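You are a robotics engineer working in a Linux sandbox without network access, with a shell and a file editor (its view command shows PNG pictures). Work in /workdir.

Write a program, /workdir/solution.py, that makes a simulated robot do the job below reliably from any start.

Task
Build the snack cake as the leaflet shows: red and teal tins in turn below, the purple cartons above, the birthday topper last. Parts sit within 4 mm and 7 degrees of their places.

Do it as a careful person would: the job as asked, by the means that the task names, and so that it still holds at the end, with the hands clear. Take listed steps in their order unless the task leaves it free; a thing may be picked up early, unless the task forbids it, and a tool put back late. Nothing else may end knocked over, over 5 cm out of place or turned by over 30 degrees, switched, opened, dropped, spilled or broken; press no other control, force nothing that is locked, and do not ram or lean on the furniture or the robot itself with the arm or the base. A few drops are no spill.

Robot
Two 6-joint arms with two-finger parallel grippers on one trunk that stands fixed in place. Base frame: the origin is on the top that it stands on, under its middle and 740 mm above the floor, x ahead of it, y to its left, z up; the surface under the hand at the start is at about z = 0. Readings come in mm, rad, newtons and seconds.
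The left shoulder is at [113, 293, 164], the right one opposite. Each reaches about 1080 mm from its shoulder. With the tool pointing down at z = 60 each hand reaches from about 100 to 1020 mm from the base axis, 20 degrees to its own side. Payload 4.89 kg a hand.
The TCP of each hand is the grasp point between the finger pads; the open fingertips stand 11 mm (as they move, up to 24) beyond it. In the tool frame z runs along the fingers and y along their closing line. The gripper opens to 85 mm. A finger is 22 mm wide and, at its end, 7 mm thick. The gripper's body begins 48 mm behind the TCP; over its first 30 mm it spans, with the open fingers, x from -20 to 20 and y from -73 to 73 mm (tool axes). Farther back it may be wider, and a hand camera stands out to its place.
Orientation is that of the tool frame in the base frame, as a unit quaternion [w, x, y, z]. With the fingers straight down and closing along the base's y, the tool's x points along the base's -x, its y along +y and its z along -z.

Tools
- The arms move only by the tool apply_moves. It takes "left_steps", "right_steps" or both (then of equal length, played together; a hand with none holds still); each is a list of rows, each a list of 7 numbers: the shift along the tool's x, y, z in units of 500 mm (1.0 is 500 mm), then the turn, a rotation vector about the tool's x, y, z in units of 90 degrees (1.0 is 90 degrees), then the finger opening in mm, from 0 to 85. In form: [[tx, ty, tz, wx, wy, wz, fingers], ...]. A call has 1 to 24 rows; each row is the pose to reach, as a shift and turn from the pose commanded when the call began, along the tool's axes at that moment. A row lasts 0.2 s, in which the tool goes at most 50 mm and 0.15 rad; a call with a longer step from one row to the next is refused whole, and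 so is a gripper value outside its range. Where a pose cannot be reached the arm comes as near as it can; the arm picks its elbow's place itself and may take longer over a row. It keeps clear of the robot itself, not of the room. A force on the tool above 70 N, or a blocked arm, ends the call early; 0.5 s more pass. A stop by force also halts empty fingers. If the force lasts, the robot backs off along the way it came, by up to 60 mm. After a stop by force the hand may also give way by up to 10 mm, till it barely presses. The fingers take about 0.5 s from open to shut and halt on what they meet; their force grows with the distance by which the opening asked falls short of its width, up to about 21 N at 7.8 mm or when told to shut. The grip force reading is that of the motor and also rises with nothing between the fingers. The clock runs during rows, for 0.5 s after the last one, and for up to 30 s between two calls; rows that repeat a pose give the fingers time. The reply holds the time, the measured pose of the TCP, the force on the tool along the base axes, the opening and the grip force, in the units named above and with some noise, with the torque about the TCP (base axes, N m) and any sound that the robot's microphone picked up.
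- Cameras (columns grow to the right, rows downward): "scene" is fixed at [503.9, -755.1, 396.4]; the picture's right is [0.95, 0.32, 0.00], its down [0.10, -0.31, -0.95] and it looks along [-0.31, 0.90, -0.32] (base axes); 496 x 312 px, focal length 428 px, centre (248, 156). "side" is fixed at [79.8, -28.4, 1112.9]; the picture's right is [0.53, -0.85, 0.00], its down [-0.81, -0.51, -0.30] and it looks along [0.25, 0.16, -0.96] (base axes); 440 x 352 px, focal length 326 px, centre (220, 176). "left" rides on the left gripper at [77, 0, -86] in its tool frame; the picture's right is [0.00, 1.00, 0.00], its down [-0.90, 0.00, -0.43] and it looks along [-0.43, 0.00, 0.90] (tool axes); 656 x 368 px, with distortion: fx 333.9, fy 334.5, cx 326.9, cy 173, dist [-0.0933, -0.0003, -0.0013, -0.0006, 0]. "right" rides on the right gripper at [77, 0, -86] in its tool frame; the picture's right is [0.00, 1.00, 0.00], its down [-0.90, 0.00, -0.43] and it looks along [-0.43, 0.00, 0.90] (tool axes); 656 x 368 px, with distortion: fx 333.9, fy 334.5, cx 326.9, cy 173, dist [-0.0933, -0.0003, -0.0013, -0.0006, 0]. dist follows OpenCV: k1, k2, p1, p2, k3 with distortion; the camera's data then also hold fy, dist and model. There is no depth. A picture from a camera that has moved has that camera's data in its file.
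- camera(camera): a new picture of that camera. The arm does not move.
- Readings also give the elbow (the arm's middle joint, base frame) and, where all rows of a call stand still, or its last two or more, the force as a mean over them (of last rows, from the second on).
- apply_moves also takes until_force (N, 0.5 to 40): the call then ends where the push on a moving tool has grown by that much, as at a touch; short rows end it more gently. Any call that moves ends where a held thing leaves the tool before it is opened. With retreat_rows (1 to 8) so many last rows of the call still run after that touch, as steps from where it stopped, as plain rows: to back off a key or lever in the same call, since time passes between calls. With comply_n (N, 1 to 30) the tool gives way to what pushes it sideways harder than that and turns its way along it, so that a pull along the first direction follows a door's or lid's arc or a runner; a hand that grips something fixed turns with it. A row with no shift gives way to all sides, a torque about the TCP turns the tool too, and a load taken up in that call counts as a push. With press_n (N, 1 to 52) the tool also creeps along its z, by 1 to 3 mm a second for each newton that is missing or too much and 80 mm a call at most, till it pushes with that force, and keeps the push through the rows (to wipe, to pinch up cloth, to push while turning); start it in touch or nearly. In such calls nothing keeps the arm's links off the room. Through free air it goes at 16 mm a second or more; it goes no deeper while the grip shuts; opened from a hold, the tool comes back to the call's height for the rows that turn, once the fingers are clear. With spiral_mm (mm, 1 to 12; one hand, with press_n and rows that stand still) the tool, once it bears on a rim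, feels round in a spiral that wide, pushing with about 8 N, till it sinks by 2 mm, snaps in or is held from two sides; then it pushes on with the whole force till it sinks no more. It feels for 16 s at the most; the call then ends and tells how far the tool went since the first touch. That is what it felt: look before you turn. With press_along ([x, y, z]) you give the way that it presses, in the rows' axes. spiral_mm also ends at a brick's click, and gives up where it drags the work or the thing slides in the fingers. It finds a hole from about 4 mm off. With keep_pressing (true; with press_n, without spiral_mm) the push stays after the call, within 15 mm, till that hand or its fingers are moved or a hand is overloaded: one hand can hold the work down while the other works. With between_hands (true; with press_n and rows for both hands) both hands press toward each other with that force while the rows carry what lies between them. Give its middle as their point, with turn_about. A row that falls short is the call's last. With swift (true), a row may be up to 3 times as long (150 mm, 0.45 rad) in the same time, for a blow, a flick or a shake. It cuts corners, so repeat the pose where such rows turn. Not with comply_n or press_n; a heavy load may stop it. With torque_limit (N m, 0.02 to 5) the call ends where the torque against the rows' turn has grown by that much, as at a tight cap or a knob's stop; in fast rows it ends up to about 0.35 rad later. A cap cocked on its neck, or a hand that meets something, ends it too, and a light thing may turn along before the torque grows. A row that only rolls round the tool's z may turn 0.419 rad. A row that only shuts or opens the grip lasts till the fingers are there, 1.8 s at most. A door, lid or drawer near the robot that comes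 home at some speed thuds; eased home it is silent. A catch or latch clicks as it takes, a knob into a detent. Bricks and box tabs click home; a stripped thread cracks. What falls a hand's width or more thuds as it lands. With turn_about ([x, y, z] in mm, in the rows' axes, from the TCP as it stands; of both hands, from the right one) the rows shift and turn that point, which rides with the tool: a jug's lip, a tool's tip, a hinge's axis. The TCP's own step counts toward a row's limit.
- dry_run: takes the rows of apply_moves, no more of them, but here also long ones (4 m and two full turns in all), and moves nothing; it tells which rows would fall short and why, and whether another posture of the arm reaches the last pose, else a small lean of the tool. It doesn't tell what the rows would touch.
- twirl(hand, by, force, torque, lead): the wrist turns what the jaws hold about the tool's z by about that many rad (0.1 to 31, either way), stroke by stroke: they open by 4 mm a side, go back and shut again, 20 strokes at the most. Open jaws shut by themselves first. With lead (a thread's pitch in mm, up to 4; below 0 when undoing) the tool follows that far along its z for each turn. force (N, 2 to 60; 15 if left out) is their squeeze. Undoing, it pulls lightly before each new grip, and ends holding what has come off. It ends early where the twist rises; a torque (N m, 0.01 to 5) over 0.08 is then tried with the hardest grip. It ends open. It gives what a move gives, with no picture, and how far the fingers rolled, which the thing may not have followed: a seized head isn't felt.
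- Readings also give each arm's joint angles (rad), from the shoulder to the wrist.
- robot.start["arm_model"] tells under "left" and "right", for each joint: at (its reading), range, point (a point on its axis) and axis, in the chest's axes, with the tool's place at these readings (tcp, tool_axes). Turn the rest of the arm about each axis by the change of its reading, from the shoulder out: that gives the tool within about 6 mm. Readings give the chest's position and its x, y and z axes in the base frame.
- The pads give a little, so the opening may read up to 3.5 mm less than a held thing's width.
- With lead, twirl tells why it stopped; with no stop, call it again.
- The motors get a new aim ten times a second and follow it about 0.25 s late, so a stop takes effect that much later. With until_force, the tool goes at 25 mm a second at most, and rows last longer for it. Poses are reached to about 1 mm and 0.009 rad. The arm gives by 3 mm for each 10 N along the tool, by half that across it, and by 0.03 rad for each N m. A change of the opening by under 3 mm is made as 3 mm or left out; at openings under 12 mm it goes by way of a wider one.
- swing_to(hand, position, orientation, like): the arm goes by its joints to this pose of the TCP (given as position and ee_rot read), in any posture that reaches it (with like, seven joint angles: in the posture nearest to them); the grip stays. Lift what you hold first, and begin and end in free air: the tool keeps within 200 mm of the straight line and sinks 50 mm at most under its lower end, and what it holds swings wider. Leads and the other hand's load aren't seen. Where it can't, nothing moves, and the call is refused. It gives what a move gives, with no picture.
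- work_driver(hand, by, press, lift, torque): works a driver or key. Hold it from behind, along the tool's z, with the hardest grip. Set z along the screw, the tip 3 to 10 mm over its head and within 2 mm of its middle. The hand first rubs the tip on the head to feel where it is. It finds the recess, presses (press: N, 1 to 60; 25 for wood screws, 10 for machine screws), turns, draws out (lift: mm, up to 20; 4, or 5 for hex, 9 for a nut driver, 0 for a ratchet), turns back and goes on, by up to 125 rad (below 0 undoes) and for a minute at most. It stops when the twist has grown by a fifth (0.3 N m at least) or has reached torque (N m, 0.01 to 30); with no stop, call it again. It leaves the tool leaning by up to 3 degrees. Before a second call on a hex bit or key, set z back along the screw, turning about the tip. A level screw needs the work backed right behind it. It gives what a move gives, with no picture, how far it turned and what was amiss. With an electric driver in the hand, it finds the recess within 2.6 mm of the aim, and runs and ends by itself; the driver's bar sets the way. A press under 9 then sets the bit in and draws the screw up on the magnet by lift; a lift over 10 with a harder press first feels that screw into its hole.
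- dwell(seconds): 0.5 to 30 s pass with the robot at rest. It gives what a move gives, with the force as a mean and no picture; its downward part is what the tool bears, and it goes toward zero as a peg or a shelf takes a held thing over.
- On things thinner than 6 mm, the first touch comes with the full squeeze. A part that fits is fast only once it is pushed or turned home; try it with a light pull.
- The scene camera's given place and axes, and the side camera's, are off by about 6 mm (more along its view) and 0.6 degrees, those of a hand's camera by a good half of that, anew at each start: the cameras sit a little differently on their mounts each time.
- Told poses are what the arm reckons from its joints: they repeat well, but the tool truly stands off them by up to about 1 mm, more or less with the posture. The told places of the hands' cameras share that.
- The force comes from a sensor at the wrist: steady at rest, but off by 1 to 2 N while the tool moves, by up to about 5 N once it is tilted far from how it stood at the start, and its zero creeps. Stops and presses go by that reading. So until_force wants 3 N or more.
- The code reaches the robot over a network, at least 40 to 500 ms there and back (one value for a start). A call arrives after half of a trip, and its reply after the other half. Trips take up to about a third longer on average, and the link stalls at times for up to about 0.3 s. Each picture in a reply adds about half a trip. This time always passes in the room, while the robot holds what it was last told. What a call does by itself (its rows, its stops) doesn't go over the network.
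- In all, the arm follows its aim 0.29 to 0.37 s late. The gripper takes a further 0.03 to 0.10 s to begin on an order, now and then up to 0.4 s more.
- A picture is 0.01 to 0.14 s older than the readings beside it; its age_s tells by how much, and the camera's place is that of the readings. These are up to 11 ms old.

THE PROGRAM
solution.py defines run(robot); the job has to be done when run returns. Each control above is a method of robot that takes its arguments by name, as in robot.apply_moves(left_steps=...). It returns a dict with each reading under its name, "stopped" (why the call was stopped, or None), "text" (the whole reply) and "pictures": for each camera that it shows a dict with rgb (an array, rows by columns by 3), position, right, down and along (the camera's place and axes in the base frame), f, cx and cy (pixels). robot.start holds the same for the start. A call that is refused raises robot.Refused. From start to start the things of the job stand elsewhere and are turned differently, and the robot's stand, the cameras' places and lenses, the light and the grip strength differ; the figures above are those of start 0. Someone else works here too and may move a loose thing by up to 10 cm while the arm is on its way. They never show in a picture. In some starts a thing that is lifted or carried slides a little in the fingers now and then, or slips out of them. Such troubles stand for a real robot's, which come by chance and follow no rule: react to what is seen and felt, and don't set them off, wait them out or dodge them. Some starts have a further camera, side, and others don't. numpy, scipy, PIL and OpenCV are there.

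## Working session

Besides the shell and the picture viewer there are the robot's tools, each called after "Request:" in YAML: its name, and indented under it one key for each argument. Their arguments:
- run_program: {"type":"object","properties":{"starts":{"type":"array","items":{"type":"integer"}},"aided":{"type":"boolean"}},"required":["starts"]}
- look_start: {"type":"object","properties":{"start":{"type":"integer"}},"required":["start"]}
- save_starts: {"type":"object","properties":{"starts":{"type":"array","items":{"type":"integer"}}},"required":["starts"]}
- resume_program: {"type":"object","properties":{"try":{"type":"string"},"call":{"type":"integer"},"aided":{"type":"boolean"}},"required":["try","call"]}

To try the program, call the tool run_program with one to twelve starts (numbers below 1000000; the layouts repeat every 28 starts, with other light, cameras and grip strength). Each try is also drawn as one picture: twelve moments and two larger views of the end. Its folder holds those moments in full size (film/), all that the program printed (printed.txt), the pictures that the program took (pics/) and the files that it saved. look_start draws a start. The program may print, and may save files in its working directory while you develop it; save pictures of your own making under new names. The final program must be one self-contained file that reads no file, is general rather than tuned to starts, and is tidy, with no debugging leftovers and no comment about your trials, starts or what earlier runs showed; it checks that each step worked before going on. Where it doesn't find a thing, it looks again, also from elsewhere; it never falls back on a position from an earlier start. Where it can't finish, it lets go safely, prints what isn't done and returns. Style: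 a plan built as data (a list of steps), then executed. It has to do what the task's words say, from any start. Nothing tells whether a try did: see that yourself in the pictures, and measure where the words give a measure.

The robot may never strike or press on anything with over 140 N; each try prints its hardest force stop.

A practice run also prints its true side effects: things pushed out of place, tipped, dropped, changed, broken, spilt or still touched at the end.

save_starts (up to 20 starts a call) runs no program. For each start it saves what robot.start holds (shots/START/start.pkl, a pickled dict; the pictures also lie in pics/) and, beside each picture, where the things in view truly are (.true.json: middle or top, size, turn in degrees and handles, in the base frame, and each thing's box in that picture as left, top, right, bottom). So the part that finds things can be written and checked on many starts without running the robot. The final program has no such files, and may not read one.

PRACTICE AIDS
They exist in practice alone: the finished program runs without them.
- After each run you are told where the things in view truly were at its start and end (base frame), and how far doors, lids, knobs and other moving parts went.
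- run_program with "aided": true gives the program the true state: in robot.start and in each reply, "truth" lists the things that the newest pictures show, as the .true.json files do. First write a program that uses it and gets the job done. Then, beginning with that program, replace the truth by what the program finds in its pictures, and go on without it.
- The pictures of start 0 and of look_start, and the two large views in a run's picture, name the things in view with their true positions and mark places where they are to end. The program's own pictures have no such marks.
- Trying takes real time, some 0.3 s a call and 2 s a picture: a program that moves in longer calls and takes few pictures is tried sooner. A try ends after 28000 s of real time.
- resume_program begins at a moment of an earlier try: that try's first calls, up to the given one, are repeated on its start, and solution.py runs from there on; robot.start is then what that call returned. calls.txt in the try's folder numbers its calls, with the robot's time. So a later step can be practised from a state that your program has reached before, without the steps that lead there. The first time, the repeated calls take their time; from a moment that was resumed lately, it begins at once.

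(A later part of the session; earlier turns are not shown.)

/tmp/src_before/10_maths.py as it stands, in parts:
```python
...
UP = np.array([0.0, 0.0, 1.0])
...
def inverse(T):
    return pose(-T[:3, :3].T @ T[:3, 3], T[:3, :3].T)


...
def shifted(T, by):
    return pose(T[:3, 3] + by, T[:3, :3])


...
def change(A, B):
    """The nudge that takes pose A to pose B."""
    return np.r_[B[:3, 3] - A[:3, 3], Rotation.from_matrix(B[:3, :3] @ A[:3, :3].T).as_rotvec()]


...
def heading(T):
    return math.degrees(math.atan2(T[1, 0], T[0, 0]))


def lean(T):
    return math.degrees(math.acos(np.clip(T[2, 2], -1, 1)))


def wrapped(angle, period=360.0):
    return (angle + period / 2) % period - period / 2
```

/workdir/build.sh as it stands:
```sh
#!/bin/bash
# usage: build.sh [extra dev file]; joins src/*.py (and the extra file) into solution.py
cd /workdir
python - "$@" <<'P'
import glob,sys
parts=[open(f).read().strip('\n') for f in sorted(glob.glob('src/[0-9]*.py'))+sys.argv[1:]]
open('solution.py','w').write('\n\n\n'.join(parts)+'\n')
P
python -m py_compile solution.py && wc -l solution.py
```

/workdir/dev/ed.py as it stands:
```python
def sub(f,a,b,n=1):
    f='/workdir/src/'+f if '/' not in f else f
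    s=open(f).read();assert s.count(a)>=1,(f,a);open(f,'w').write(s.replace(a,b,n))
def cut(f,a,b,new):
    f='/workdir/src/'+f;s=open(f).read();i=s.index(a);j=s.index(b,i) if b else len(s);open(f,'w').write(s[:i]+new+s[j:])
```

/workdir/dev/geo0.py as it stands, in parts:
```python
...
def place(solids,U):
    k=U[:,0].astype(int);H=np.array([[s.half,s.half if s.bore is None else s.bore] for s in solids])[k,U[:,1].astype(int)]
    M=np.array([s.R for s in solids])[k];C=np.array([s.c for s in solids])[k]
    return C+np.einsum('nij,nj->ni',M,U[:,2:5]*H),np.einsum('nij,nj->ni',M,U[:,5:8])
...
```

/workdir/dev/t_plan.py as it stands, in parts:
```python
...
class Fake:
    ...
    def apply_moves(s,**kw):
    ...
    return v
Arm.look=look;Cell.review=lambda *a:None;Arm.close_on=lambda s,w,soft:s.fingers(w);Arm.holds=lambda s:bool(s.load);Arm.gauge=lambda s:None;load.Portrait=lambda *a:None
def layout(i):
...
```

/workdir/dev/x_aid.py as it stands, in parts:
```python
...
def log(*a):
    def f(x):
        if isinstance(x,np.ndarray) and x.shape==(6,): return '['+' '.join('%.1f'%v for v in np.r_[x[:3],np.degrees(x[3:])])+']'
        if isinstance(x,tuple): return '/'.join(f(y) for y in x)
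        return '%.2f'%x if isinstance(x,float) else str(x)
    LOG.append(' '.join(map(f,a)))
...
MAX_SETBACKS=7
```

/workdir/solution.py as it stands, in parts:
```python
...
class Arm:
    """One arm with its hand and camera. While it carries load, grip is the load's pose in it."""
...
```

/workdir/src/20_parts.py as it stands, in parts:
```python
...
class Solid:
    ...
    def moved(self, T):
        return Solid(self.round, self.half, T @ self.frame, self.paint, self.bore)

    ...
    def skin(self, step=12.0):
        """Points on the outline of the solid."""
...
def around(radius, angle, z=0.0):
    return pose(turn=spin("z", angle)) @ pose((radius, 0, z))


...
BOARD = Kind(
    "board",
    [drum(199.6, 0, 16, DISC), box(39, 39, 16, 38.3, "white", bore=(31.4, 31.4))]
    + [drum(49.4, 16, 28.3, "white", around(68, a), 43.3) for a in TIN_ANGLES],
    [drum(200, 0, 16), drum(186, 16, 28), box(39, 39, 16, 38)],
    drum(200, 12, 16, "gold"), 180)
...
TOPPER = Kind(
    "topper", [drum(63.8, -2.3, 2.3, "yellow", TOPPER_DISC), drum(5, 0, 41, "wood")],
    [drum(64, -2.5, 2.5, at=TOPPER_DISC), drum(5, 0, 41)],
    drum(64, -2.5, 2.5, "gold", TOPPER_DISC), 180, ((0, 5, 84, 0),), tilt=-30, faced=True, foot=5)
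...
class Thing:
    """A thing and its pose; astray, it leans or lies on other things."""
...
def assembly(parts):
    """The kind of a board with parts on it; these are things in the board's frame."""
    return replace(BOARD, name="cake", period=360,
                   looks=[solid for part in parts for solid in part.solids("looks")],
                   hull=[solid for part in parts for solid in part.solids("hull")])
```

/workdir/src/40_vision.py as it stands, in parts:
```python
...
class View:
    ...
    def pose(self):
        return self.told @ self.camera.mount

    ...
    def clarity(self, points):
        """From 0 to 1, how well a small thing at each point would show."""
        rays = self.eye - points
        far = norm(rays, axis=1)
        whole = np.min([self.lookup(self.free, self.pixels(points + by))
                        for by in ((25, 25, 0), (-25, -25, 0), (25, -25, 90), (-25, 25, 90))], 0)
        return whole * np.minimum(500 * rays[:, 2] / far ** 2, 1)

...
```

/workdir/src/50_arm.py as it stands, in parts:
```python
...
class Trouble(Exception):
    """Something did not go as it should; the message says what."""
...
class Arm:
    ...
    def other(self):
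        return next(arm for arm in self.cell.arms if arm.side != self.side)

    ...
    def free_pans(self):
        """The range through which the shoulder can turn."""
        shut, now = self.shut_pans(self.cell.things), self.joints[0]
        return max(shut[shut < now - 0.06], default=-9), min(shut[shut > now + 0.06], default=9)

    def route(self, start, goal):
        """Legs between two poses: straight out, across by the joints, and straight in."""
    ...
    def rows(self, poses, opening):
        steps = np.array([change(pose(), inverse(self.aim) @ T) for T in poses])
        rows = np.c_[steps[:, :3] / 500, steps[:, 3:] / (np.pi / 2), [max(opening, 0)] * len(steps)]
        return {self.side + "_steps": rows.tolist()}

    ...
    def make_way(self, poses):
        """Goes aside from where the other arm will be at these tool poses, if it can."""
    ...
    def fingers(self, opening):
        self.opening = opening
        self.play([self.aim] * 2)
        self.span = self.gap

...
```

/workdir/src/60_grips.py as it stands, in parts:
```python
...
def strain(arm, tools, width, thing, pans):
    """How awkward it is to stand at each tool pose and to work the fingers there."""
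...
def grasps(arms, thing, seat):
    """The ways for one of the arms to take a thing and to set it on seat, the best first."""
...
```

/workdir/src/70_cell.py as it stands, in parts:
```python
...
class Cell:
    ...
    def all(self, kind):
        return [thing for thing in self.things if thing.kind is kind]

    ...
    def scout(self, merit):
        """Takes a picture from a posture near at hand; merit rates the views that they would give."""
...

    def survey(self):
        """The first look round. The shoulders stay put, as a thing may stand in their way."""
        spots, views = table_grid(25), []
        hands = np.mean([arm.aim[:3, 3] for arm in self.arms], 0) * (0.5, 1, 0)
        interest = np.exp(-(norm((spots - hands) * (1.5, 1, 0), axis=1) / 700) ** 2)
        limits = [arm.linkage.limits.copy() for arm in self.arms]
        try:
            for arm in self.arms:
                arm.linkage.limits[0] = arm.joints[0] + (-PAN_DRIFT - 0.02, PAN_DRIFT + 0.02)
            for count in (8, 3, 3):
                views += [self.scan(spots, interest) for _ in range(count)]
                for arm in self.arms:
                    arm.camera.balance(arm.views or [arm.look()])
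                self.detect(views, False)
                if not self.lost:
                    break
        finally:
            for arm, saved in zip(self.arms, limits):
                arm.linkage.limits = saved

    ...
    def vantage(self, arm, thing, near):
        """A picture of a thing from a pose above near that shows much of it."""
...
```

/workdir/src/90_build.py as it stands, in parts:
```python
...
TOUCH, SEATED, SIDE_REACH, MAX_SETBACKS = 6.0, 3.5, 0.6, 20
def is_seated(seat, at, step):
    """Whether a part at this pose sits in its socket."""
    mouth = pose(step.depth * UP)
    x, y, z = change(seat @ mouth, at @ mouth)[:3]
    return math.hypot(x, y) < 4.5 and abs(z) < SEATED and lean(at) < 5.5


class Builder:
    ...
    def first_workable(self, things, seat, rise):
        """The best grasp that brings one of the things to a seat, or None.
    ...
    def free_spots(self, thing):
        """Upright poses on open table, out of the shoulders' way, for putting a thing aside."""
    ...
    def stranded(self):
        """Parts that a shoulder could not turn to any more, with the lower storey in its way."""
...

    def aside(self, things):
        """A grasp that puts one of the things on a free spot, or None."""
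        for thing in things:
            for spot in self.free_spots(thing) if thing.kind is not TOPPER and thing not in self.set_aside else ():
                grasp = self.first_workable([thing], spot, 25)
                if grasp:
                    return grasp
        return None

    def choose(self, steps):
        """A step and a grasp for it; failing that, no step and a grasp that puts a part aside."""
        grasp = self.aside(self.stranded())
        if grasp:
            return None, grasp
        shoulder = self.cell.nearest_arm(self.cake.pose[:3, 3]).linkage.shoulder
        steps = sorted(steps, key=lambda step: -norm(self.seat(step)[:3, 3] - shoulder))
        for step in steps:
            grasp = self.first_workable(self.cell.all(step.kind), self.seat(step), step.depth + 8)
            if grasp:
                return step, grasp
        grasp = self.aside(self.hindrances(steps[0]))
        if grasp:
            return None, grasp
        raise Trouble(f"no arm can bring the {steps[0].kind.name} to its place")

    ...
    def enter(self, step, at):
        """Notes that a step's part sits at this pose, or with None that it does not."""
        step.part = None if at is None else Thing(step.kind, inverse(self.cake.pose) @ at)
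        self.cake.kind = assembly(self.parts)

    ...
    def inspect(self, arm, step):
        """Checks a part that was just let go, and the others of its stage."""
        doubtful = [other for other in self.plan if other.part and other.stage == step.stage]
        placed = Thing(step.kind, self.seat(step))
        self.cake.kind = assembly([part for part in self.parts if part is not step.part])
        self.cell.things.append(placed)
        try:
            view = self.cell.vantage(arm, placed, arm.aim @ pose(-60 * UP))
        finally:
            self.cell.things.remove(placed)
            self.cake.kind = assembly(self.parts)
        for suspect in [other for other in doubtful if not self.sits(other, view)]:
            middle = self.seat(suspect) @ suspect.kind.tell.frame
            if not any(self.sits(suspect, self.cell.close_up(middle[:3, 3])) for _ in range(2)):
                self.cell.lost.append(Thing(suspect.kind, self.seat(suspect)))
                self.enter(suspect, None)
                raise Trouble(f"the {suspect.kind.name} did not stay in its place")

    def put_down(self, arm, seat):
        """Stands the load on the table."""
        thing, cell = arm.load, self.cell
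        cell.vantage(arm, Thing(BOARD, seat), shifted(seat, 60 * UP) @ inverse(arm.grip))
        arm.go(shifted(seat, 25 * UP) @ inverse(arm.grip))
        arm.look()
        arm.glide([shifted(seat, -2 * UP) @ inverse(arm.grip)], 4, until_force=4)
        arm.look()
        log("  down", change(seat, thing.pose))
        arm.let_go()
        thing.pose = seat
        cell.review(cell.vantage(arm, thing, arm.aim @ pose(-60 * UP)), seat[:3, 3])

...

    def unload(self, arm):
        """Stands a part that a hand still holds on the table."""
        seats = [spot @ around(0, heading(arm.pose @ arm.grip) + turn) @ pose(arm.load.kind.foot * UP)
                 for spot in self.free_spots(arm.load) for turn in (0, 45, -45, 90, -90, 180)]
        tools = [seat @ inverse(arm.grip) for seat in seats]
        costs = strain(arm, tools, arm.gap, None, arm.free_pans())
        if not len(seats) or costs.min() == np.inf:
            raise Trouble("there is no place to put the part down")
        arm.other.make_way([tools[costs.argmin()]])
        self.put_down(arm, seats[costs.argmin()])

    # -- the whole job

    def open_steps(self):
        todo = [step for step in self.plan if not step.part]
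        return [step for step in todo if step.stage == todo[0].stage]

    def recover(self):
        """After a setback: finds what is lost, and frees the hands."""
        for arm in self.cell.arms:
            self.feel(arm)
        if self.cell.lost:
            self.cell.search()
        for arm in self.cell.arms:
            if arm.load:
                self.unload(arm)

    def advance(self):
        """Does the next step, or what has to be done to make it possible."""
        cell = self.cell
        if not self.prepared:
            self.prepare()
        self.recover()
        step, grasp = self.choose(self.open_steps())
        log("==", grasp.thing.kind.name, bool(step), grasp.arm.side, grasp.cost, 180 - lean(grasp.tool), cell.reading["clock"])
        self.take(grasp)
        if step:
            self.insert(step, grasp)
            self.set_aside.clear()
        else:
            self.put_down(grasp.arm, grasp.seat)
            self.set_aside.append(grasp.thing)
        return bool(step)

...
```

```bash
cd /workdir/dev; cat > r.py <<'EOF'
from ed import sub,cut
sub('90_build.py','''        placed = Thing(step.kind, self.seat(step))
        self.cake.kind = assembly([part for part in self.parts if part is not step.part])
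        self.cell.things.append(placed)
        try:
            view = self.cell.vantage(arm, placed, arm.aim @ pose(-60 * UP))
        finally:
            self.cell.things.remove(placed)
            self.cake.kind = assembly(self.parts)
''','''        view = self.cell.vantage(arm, Thing(step.kind, self.seat(step)), arm.aim @ pose(-60 * UP))
''')
sub('90_build.py','''    return math.hypot(x, y) < 4.5 and abs(z) < SEATED and lean(at) < 5.5
''','''    turn = wrapped(heading(inverse(seat) @ at), step.kind.period or 1)
    return math.hypot(x, y) < 4.5 and abs(z) < SEATED and lean(at) < 5.5 and abs(turn) < 6
''')
sub('70_cell.py','''    def survey(self):''','''    def close_up(self, point):
        return self.scout(lambda view: view.clarity(point[None])[0] / norm(view.eye - point) ** 2)[1]

    def survey(self):''')
cut('90_build.py','    def aside(self','    def choose(','''    def beds(self, thing, spots):
        """Poses on the spots in which a fallen thing could be laid, to be stood up from there."""
        for spot, rest, turn in itertools.product(spots[:2], thing.kind.rests, range(0, 360, 90)):
            bed = spot @ around(0, turn) @ rest
            if any(grasps(self.cell.arms, Thing(thing.kind, bed), spot)):
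                yield bed

    def aside(self, things):
        """A grasp that puts one of the things on a free spot, upright if it can; or None."""
        for thing in things:
            if thing.kind is TOPPER or self.set_aside.count(thing) > 3 * (thing.fallen or thing.astray):
                continue
            spots = self.free_spots(thing)
            for seat in itertools.chain(spots, self.beds(thing, spots) if thing.fallen else ()):
                grasp = self.first_workable([thing], seat, 25)
                if grasp:
                    return grasp
        return None

''')
sub('90_build.py','''        grasp = self.aside(self.stranded())
''','''        upset = [thing for thing in self.cell.things if thing.fallen or thing.astray]
        grasp = self.aside(upset + self.stranded())
''')
sub('90_build.py','''        cell.vantage(arm, Thing(BOARD, seat), shifted(seat, 60 * UP) @ inverse(arm.grip))
''','')
sub('90_build.py','''"""Stands the load on the table."""''','''"""Sets the load on the table."""''')
cut('90_build.py','    def unload(self','    # -- the whole job','''    def unload(self, arm):
        """Sets a part that a hand still holds on the table: upright, or else as it is held."""
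        held = pose(turn=(arm.pose @ arm.grip)[:3, :3])
        lowest = min(solid.moved(held).skin()[:, 2].min() for solid in arm.load.kind.hull)
        for rest in (around(0, heading(held)), shifted(held, -lowest * UP)):
            seats = [spot @ around(0, turn) @ rest
                     for spot in self.free_spots(arm.load) for turn in (0, 45, -45, 90, -90, 180)]
            tools = [seat @ inverse(arm.grip) for seat in seats]
            costs = strain(arm, tools, arm.gap, None, arm.free_pans()) if seats else [np.inf]
            if min(costs) < np.inf:
                arm.other.make_way([tools[np.argmin(costs)]])
                return self.put_down(arm, seats[np.argmin(costs)])
        raise Trouble("there is no place to put the part down")

''')
sub('90_build.py','''                self.unload(arm)

    def advance(self):''','''                self.unload(arm)
        for step in self.open_steps():
            for thing in self.cell.all(step.kind):
                if not step.part and is_seated(self.seat(step), thing.pose, step):
                    self.cell.things.remove(thing)
                    self.enter(step, self.seat(step))

    def advance(self):''')
sub('90_build.py','''"""After a setback: finds what is lost, and frees the hands."""''','''"""After a setback: finds what is lost, frees the hands, and notes what fell into place."""''')
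sub('90_build.py','''        self.recover()
        step, grasp''','''        self.recover()
        if not self.open_steps():
            return True
        step, grasp''')
sub('/workdir/dev/t_plan.py',"Cell.review=lambda *a:None;Arm.close_on=lambda s,w,soft:s.fingers(w)","Cell.review=lambda s,*a:list(s.things);Arm.close_on=lambda s,w,soft:s.fingers(w) or 1")
EOF
python r.py; for d in ../runs/044_* ../runs/040_*; do awk '/== topper/{p=1} p' $d/log.txt | grep "^  in\|spiral\|gripped\|placed\|^==" | cut -c1-70 | tr '\n' ';'; echo; done | grep -v '^$'; (OMP_NUM_THREADS=1 python t_plan.py 0 1 2 3 4 5 6 7 8 9 10 11 12 13 > /tmp/p1.txt 2>&1 &  OMP_NUM_THREADS=1 python t_plan.py 14 15 16 17 18 19 20 21 22 23 24 25 26 27 > /tmp/p2.txt 2>&1 &) ; sleep 100; cat /tmp/p1.txt /tmp/p2.txt
```

```text
== topper True left 5.74 30.00 635.30 #107;  gripped [504.69 326.35   5.69] 93.13;  in [0.7 -1.6 -0.5 -0.1 -0.1 -0.2] [ 0.5 -1.   3. ] #113;  placed 0.94/69 [1.8 -1.2 -1.3 -0.7 0.3 -1.1];
== topper True left 4.91 30.00 632.10 #113;  gripped [456.3  188.36   5.07] 86.46;  in [0.6 -0.5 -0.9 -0.3 -0.1 -0.2] [0.6 0.  6.9] #119;  placed 0.96/70 [0.3 -1.2 -0.3 0.4 0.0 -0.9];
== topper True right 6.37 30.00 703.90 #111;  gripped [345.12 309.47   5.18] 60.49;  spiral [-2.1 -2.0 23.6 0.3 -0.1 -0.1] None;  in [-2.8 -1.4 24.0 0.4 -0.1 -0.1] [-1.2  0.9  6.5];  spiral [-0.1 -2.6 23.5 0.0 0.1 -0.0] None;  in [-0.7 -2.1 24.0 0.1 0.2 -0.0] [-0.9  0.9  6.7];  spiral [0.6 0.3 -0.4 -0.2 -0.1 -1.0] None;  in [0.2 -1.9 -0.1 -0.2 -0.1 -1.0] [-1.5 -0.1  7. ] #123;  placed 0.92/66 [1.0 0.5 -0.0 -0.2 0.7 -1.4];
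== topper True left 4.97 30.00 652.30 #107;  gripped [356.86 716.87   4.77] 129.84;  in [-0.3 1.1 -0.7 0.1 -0.2 -0.1] [-1.7  1.1  4.8] #113;  placed 0.98/63 [-0.5 1.2 -0.1 -0.4 -0.2 -0.1];
== topper True left 6.42 30.00 637.50 #110;  gripped [360.98 284.23   5.07] 54.46;  in [0.5 -1.8 -0.6 -0.2 -0.0 0.1] [-0.4 -0.5  4.2] #116;  placed 0.97/70 [0.1 -1.9 -0.5 0.7 -0.1 -0.4];
== topper True left 5.38 30.00 759.20 #124;  gripped [450.72 276.33   5.35] 76.22;  in [-0.0 0.1 -1.0 -0.1 -0.1 0.0] [ 0.4 -1.8  5.1] #130;  placed 0.97/75 [0.7 -2.9 -0.6 1.1 0.5 0.5];
== topper True left 4.91 30.00 692.80 #129;  gripped [375.39 777.88   4.67] 69.09;  in [-0.1 0.3 -1.4 0.2 -0.1 0.0] [-1.4 -0.8  5. ] #135;  placed 0.65/78 [2.4 2.6 -0.2 -0.8 1.3 -0.6];
== topper True left 8.16 30.00 715.40 #113;  gripped [399.16 273.31   4.67] 76.13;  in [0.1 0.5 -1.3 -0.3 -0.0 -0.2] [-1.5  0.5  4.1] #119;  placed 0.94/68 [0.3 0.3 0.6 0.1 0.1 -0.2];
== topper True left 5.31 30.00 644.70 #118;  gripped [409.81 304.22   4.76] 124.95;  in [0.5 -0.6 -1.0 -0.2 0.4 -0.1] [-0.2 -0.5  3.9] #124;  placed 0.92/65 [-0.3 -4.3 -0.8 1.2 -0.5 -0.1];
0 OK pilL0/3 redL0/2 teaL0/3 teaL0/3 redL0/3 redL38/17 teaL0/7 midR0/3 carL0/3 carL0/4 carR0/6 (-l15other) carR38/17 topL0/6 topL30/5 37s 1853
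1 OK pilL0/2 redL0/3 teaL0/3 teaL0/3 redL0/3 redL23/11 teaL0/4 midR0/3 carL0/3 carL0/4 carR0/4 (-l0other) (-l0other) carR23/14 topR0/6 topL30/5 36s 1772
14 OK pilL0/3 redL0/3 teaR0/3 teaL23/11 redL0/3 redL15/8 teaL15/9 midL0/3 carL0/3 (-l0other) carR0/4 carR0/4 carR0/4 topR0/6 topL30/5 30s 1696
15 OK pilL0/2 teaL0/2 redR0/3 redL0/3 teaL0/3 teaL15/8 redL0/4 midR0/3 carR0/3 carL0/3 carL0/3 carR0/4 topR15/11 topL30/5 30s 1765
16 OK pilL0/3 redL0/2 teaL0/3 teaL0/3 redL0/3 redL0/4 teaL0/5 midR0/3 carL0/3 carR0/3 carR0/3 (-l0other) (-l0other) (-l0other) carR38/16 topR0/6 topL30/5 32s 1660
```

```bash
cd /workdir/dev; cat > x_drop.py <<'EOF'
_play=Arm.play;_take=Builder.take
DROP={'rows':None,'seen':[],'rng':None}
CHANCE={'pillar':.3,'red tin':.3,'teal tin':.3,'middle tier':.0,'carton':.5,'top tier':.3,'topper':0}
def _take2(self,grasp):
    _take(self,grasp);arm=grasp.arm
    if DROP['rng'] is None: DROP['rng']=np.random.default_rng(int(arm.views[0].rgb.sum()))
    r=DROP['rng'];DROP['rows']=None
    if grasp.thing not in DROP['seen'] and r.random()<CHANCE[grasp.thing.kind.name]:
        legs=arm.route(arm.aim,shifted(grasp.seat@grasp.tool,40*UP));n=sum(norm(change(a,b)[:3]) for l in legs for a,b in zip(l,l[1:]))/24+3*len(legs)
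        DROP['rows']=int(r.uniform(2,n-3))
    DROP['seen'].append(grasp.thing)
def _play2(self,poses,**o):
    k=DROP['rows']
    if k is None or not self.load or o: return _play(self,poses,**o)
    if k>=len(poses)-1: DROP['rows']=max(0,k-len(poses));return _play(self,poses,**o)
    DROP['rows']=None;poses=poses[:k+2];rows=self.rows(poses,self.opening)
    for row in rows[self.side+'_steps'][k:]: row[6]=self.gap+4
    self.opening=self.gap+4;self.cell.reading=self.cell.robot.apply_moves(**rows);self.aim=self.pose
    log('PROBE drop',self.load.kind.name,(self.pose@self.grip)[:3,3].round())
    return 'the held thing left the tool'
Arm.play=_play2;Builder.take=_take2;MAX_SETBACKS=16
EOF
sleep 400; cat /tmp/p1.txt /tmp/p2.txt | sed 's/(-[lr][0-9]*other) //g' | awk '{o=$1" "$2; for(i=3;i<=NF;i++){split($i,a,"/"); if(a[2]+0>=10 || $i ~ />|\[|\(/ || i==NF-1) o=o" "$i}; print o}'
```

```text
0 OK redL38/17 carR38/17 37s
1 OK redL23/11 carR23/14 36s
2 OK (-r0reach) teaL30/14 topR15/10 31s
3 OK redL23/13 29s
4 OK (-l15e carR30/21 43s
5 OK redL15/10 carR30/14 carR23/20 38s
6 OK redL23/12 carL15/10 carL45/22 35s
7 OK carR30/14 36s
8 OK redL23/11 32s
Traceback (most call
File "/workdir/dev/t_plan.py", in <module>
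try: B.build()
~~~~~~~^^ 
File "/workdir/src/90_build.py", in
setbacks += not self.advance()
~~~~~~~~~~~~^^ 
File "/workdir/src/90_build.py", in
step, grasp = self.choose(self.open_steps())
~~~~~~~~~~~^^^^^^^^^^^^^^^^^^^ 
File "/workdir/src/90_build.py", in
grasp = self.aside(upset + self.stranded())
File "/workdir/src/90_build.py", in
spots = self.free_spots(thing)
File "/workdir/src/90_build.py", in
room -= thing.kind.tell.half[0]
numpy._core._exceptions._UFuncOutputCastingError: Cannot dtype('float64') dtype('int64') rule
14 OK teaL23/11 30s
15 OK topR15/11 30s
16 OK carR38/16 32s
17 OK pilR23/13 teaL38/17 carR30/21 33s
Traceback (most call
File "/workdir/dev/t_plan.py", in <module>
try: B.build()
~~~~~~~^^ 
File "/workdir/src/90_build.py", in
setbacks += not self.advance()
~~~~~~~~~~~~^^ 
File "/workdir/src/90_build.py", in
step, grasp = self.choose(self.open_steps())
~~~~~~~~~~~^^^^^^^^^^^^^^^^^^^ 
File "/workdir/src/90_build.py", in
grasp = self.aside(upset + self.stranded())
File "/workdir/src/90_build.py", in
spots = self.free_spots(thing)
File "/workdir/src/90_build.py", in
room -= thing.kind.tell.half[0]
numpy._core._exceptions._UFuncOutputCastingError: Cannot dtype('float64') dtype('int64') rule
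```

```bash
cd /workdir/dev; pgrep -af t_plan; grep -n "def nearest(" -A4 ../src/50_arm.py; grep -n "def free_spots" -A18 ../src/90_build.py; ls x_drop.py
```

```text
17:def nearest(solids, centres, radii, cap=40.0):
18-    """Distance, up to cap, of spheres (n, m, 3) with radii (m) from the nearest solid."""
19-    points, radii = centres.reshape(-1, 3), np.tile(radii, len(centres))
20-    gaps = np.full(len(points), cap)
21-    for solid in solids:
85:    def free_spots(self, thing):
86-        """Upright poses on open table, out of the shoulders' way, for putting a thing aside."""
87-        cell, spots = self.cell, table_grid(30)
88-        room = nearest(cell.obstacles(thing), spots[:, None] + 20 * UP, np.zeros(1), 200)[:, 0]
89-        room -= thing.kind.tell.half[0]
90-        reach = np.array([norm(spots - arm.linkage.shoulder * (1, 1, 0), axis=1) for arm in cell.arms])
91-        known = [t.pose[1, 3] for t in cell.things + [thing] if t.kind.holds or t is self.cake]
92-        usable = ((room > 25) & (reach.min(0) > 260) & (spots[:, 0] > 120) & (spots[:, 0] < 520)
93-                  & (spots[:, 1] > min(*known, -300)) & (spots[:, 1] < max(*known, 300)))
94-        merit = np.minimum(room, 80) - 0.2 * np.maximum(reach.max(0) - 650, 0) - 0.02 * reach.max(0)
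95-        chosen = []
96-        for k in np.flatnonzero(usable)[np.argsort(-merit[usable])]:
97-            if all(norm(spots[k] - spot) > 90 for spot in [*chosen, thing.pose[:3, 3]]):
98-                chosen.append(spots[k])
99-        return [pose(spot) for spot in chosen[:4]]
100-
101-    def hindrances(self, step):
102-        """Parts whose moving might open a way to do a step."""
103-        cell, wanted = self.cell, self.cell.all(step.kind)
x_drop.py
```

```bash
cd /workdir/dev; python - <<'EOF'
from ed import sub
sub('50_arm.py','gaps = np.full(len(points), cap)','gaps = np.full(len(points), cap, float)')
EOF
cat > pl.sh <<'EOF'
cat "$@" | sed 's/(-[lr][0-9]*other) //g' | awk '{o=$1" "$2; for(i=3;i<=NF;i++){split($i,a,"/"); if(a[2]+0>=10 || $i ~ />|\[|\(/ || i==NF-1) o=o" "$i}; print o}'
EOF
OMP_NUM_THREADS=1 python t_plan.py 9 10 11 12 13 26 27 > /tmp/p1.txt 2>&1 &  OMP_NUM_THREADS=1 python t_plan.py 18 19 20 21 22 23 24 25 > /tmp/p2.txt 2>&1; wait; bash pl.sh /tmp/p1.txt /tmp/p2.txt
```

```text
9 OK red>L0/3 redL23/12 teaL30/15 carL15/21 carL23/25 topL15/10 41s
10 OK redL15/10 carR0/14 carR23/20 topR15/12 49s
11 OK pilL38/17 redL23/14 topL23/14 34s
12 OK topR23/13 37s
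13 OK carL23/21 carL30/20 39s
26 OK carR30/17 (-l15e carR23/19 71s
27 OK carR15/11 carR38/19 45s
18 OK tea>L0/3 redL15/10 31s
19 OK 38s
20 OK 34s
21 OK topR15/11 37s
22 OK pilL38/16 teaL23/11 redL23/13 41s
23 OK pilL23/11 35s
24 OK redL23/11 carR38/18 41s
25 OK carR38/20 37s
```

```bash
cd /workdir; ./build.sh dev/x_aid.py
```

```text
2081 solution.py
```

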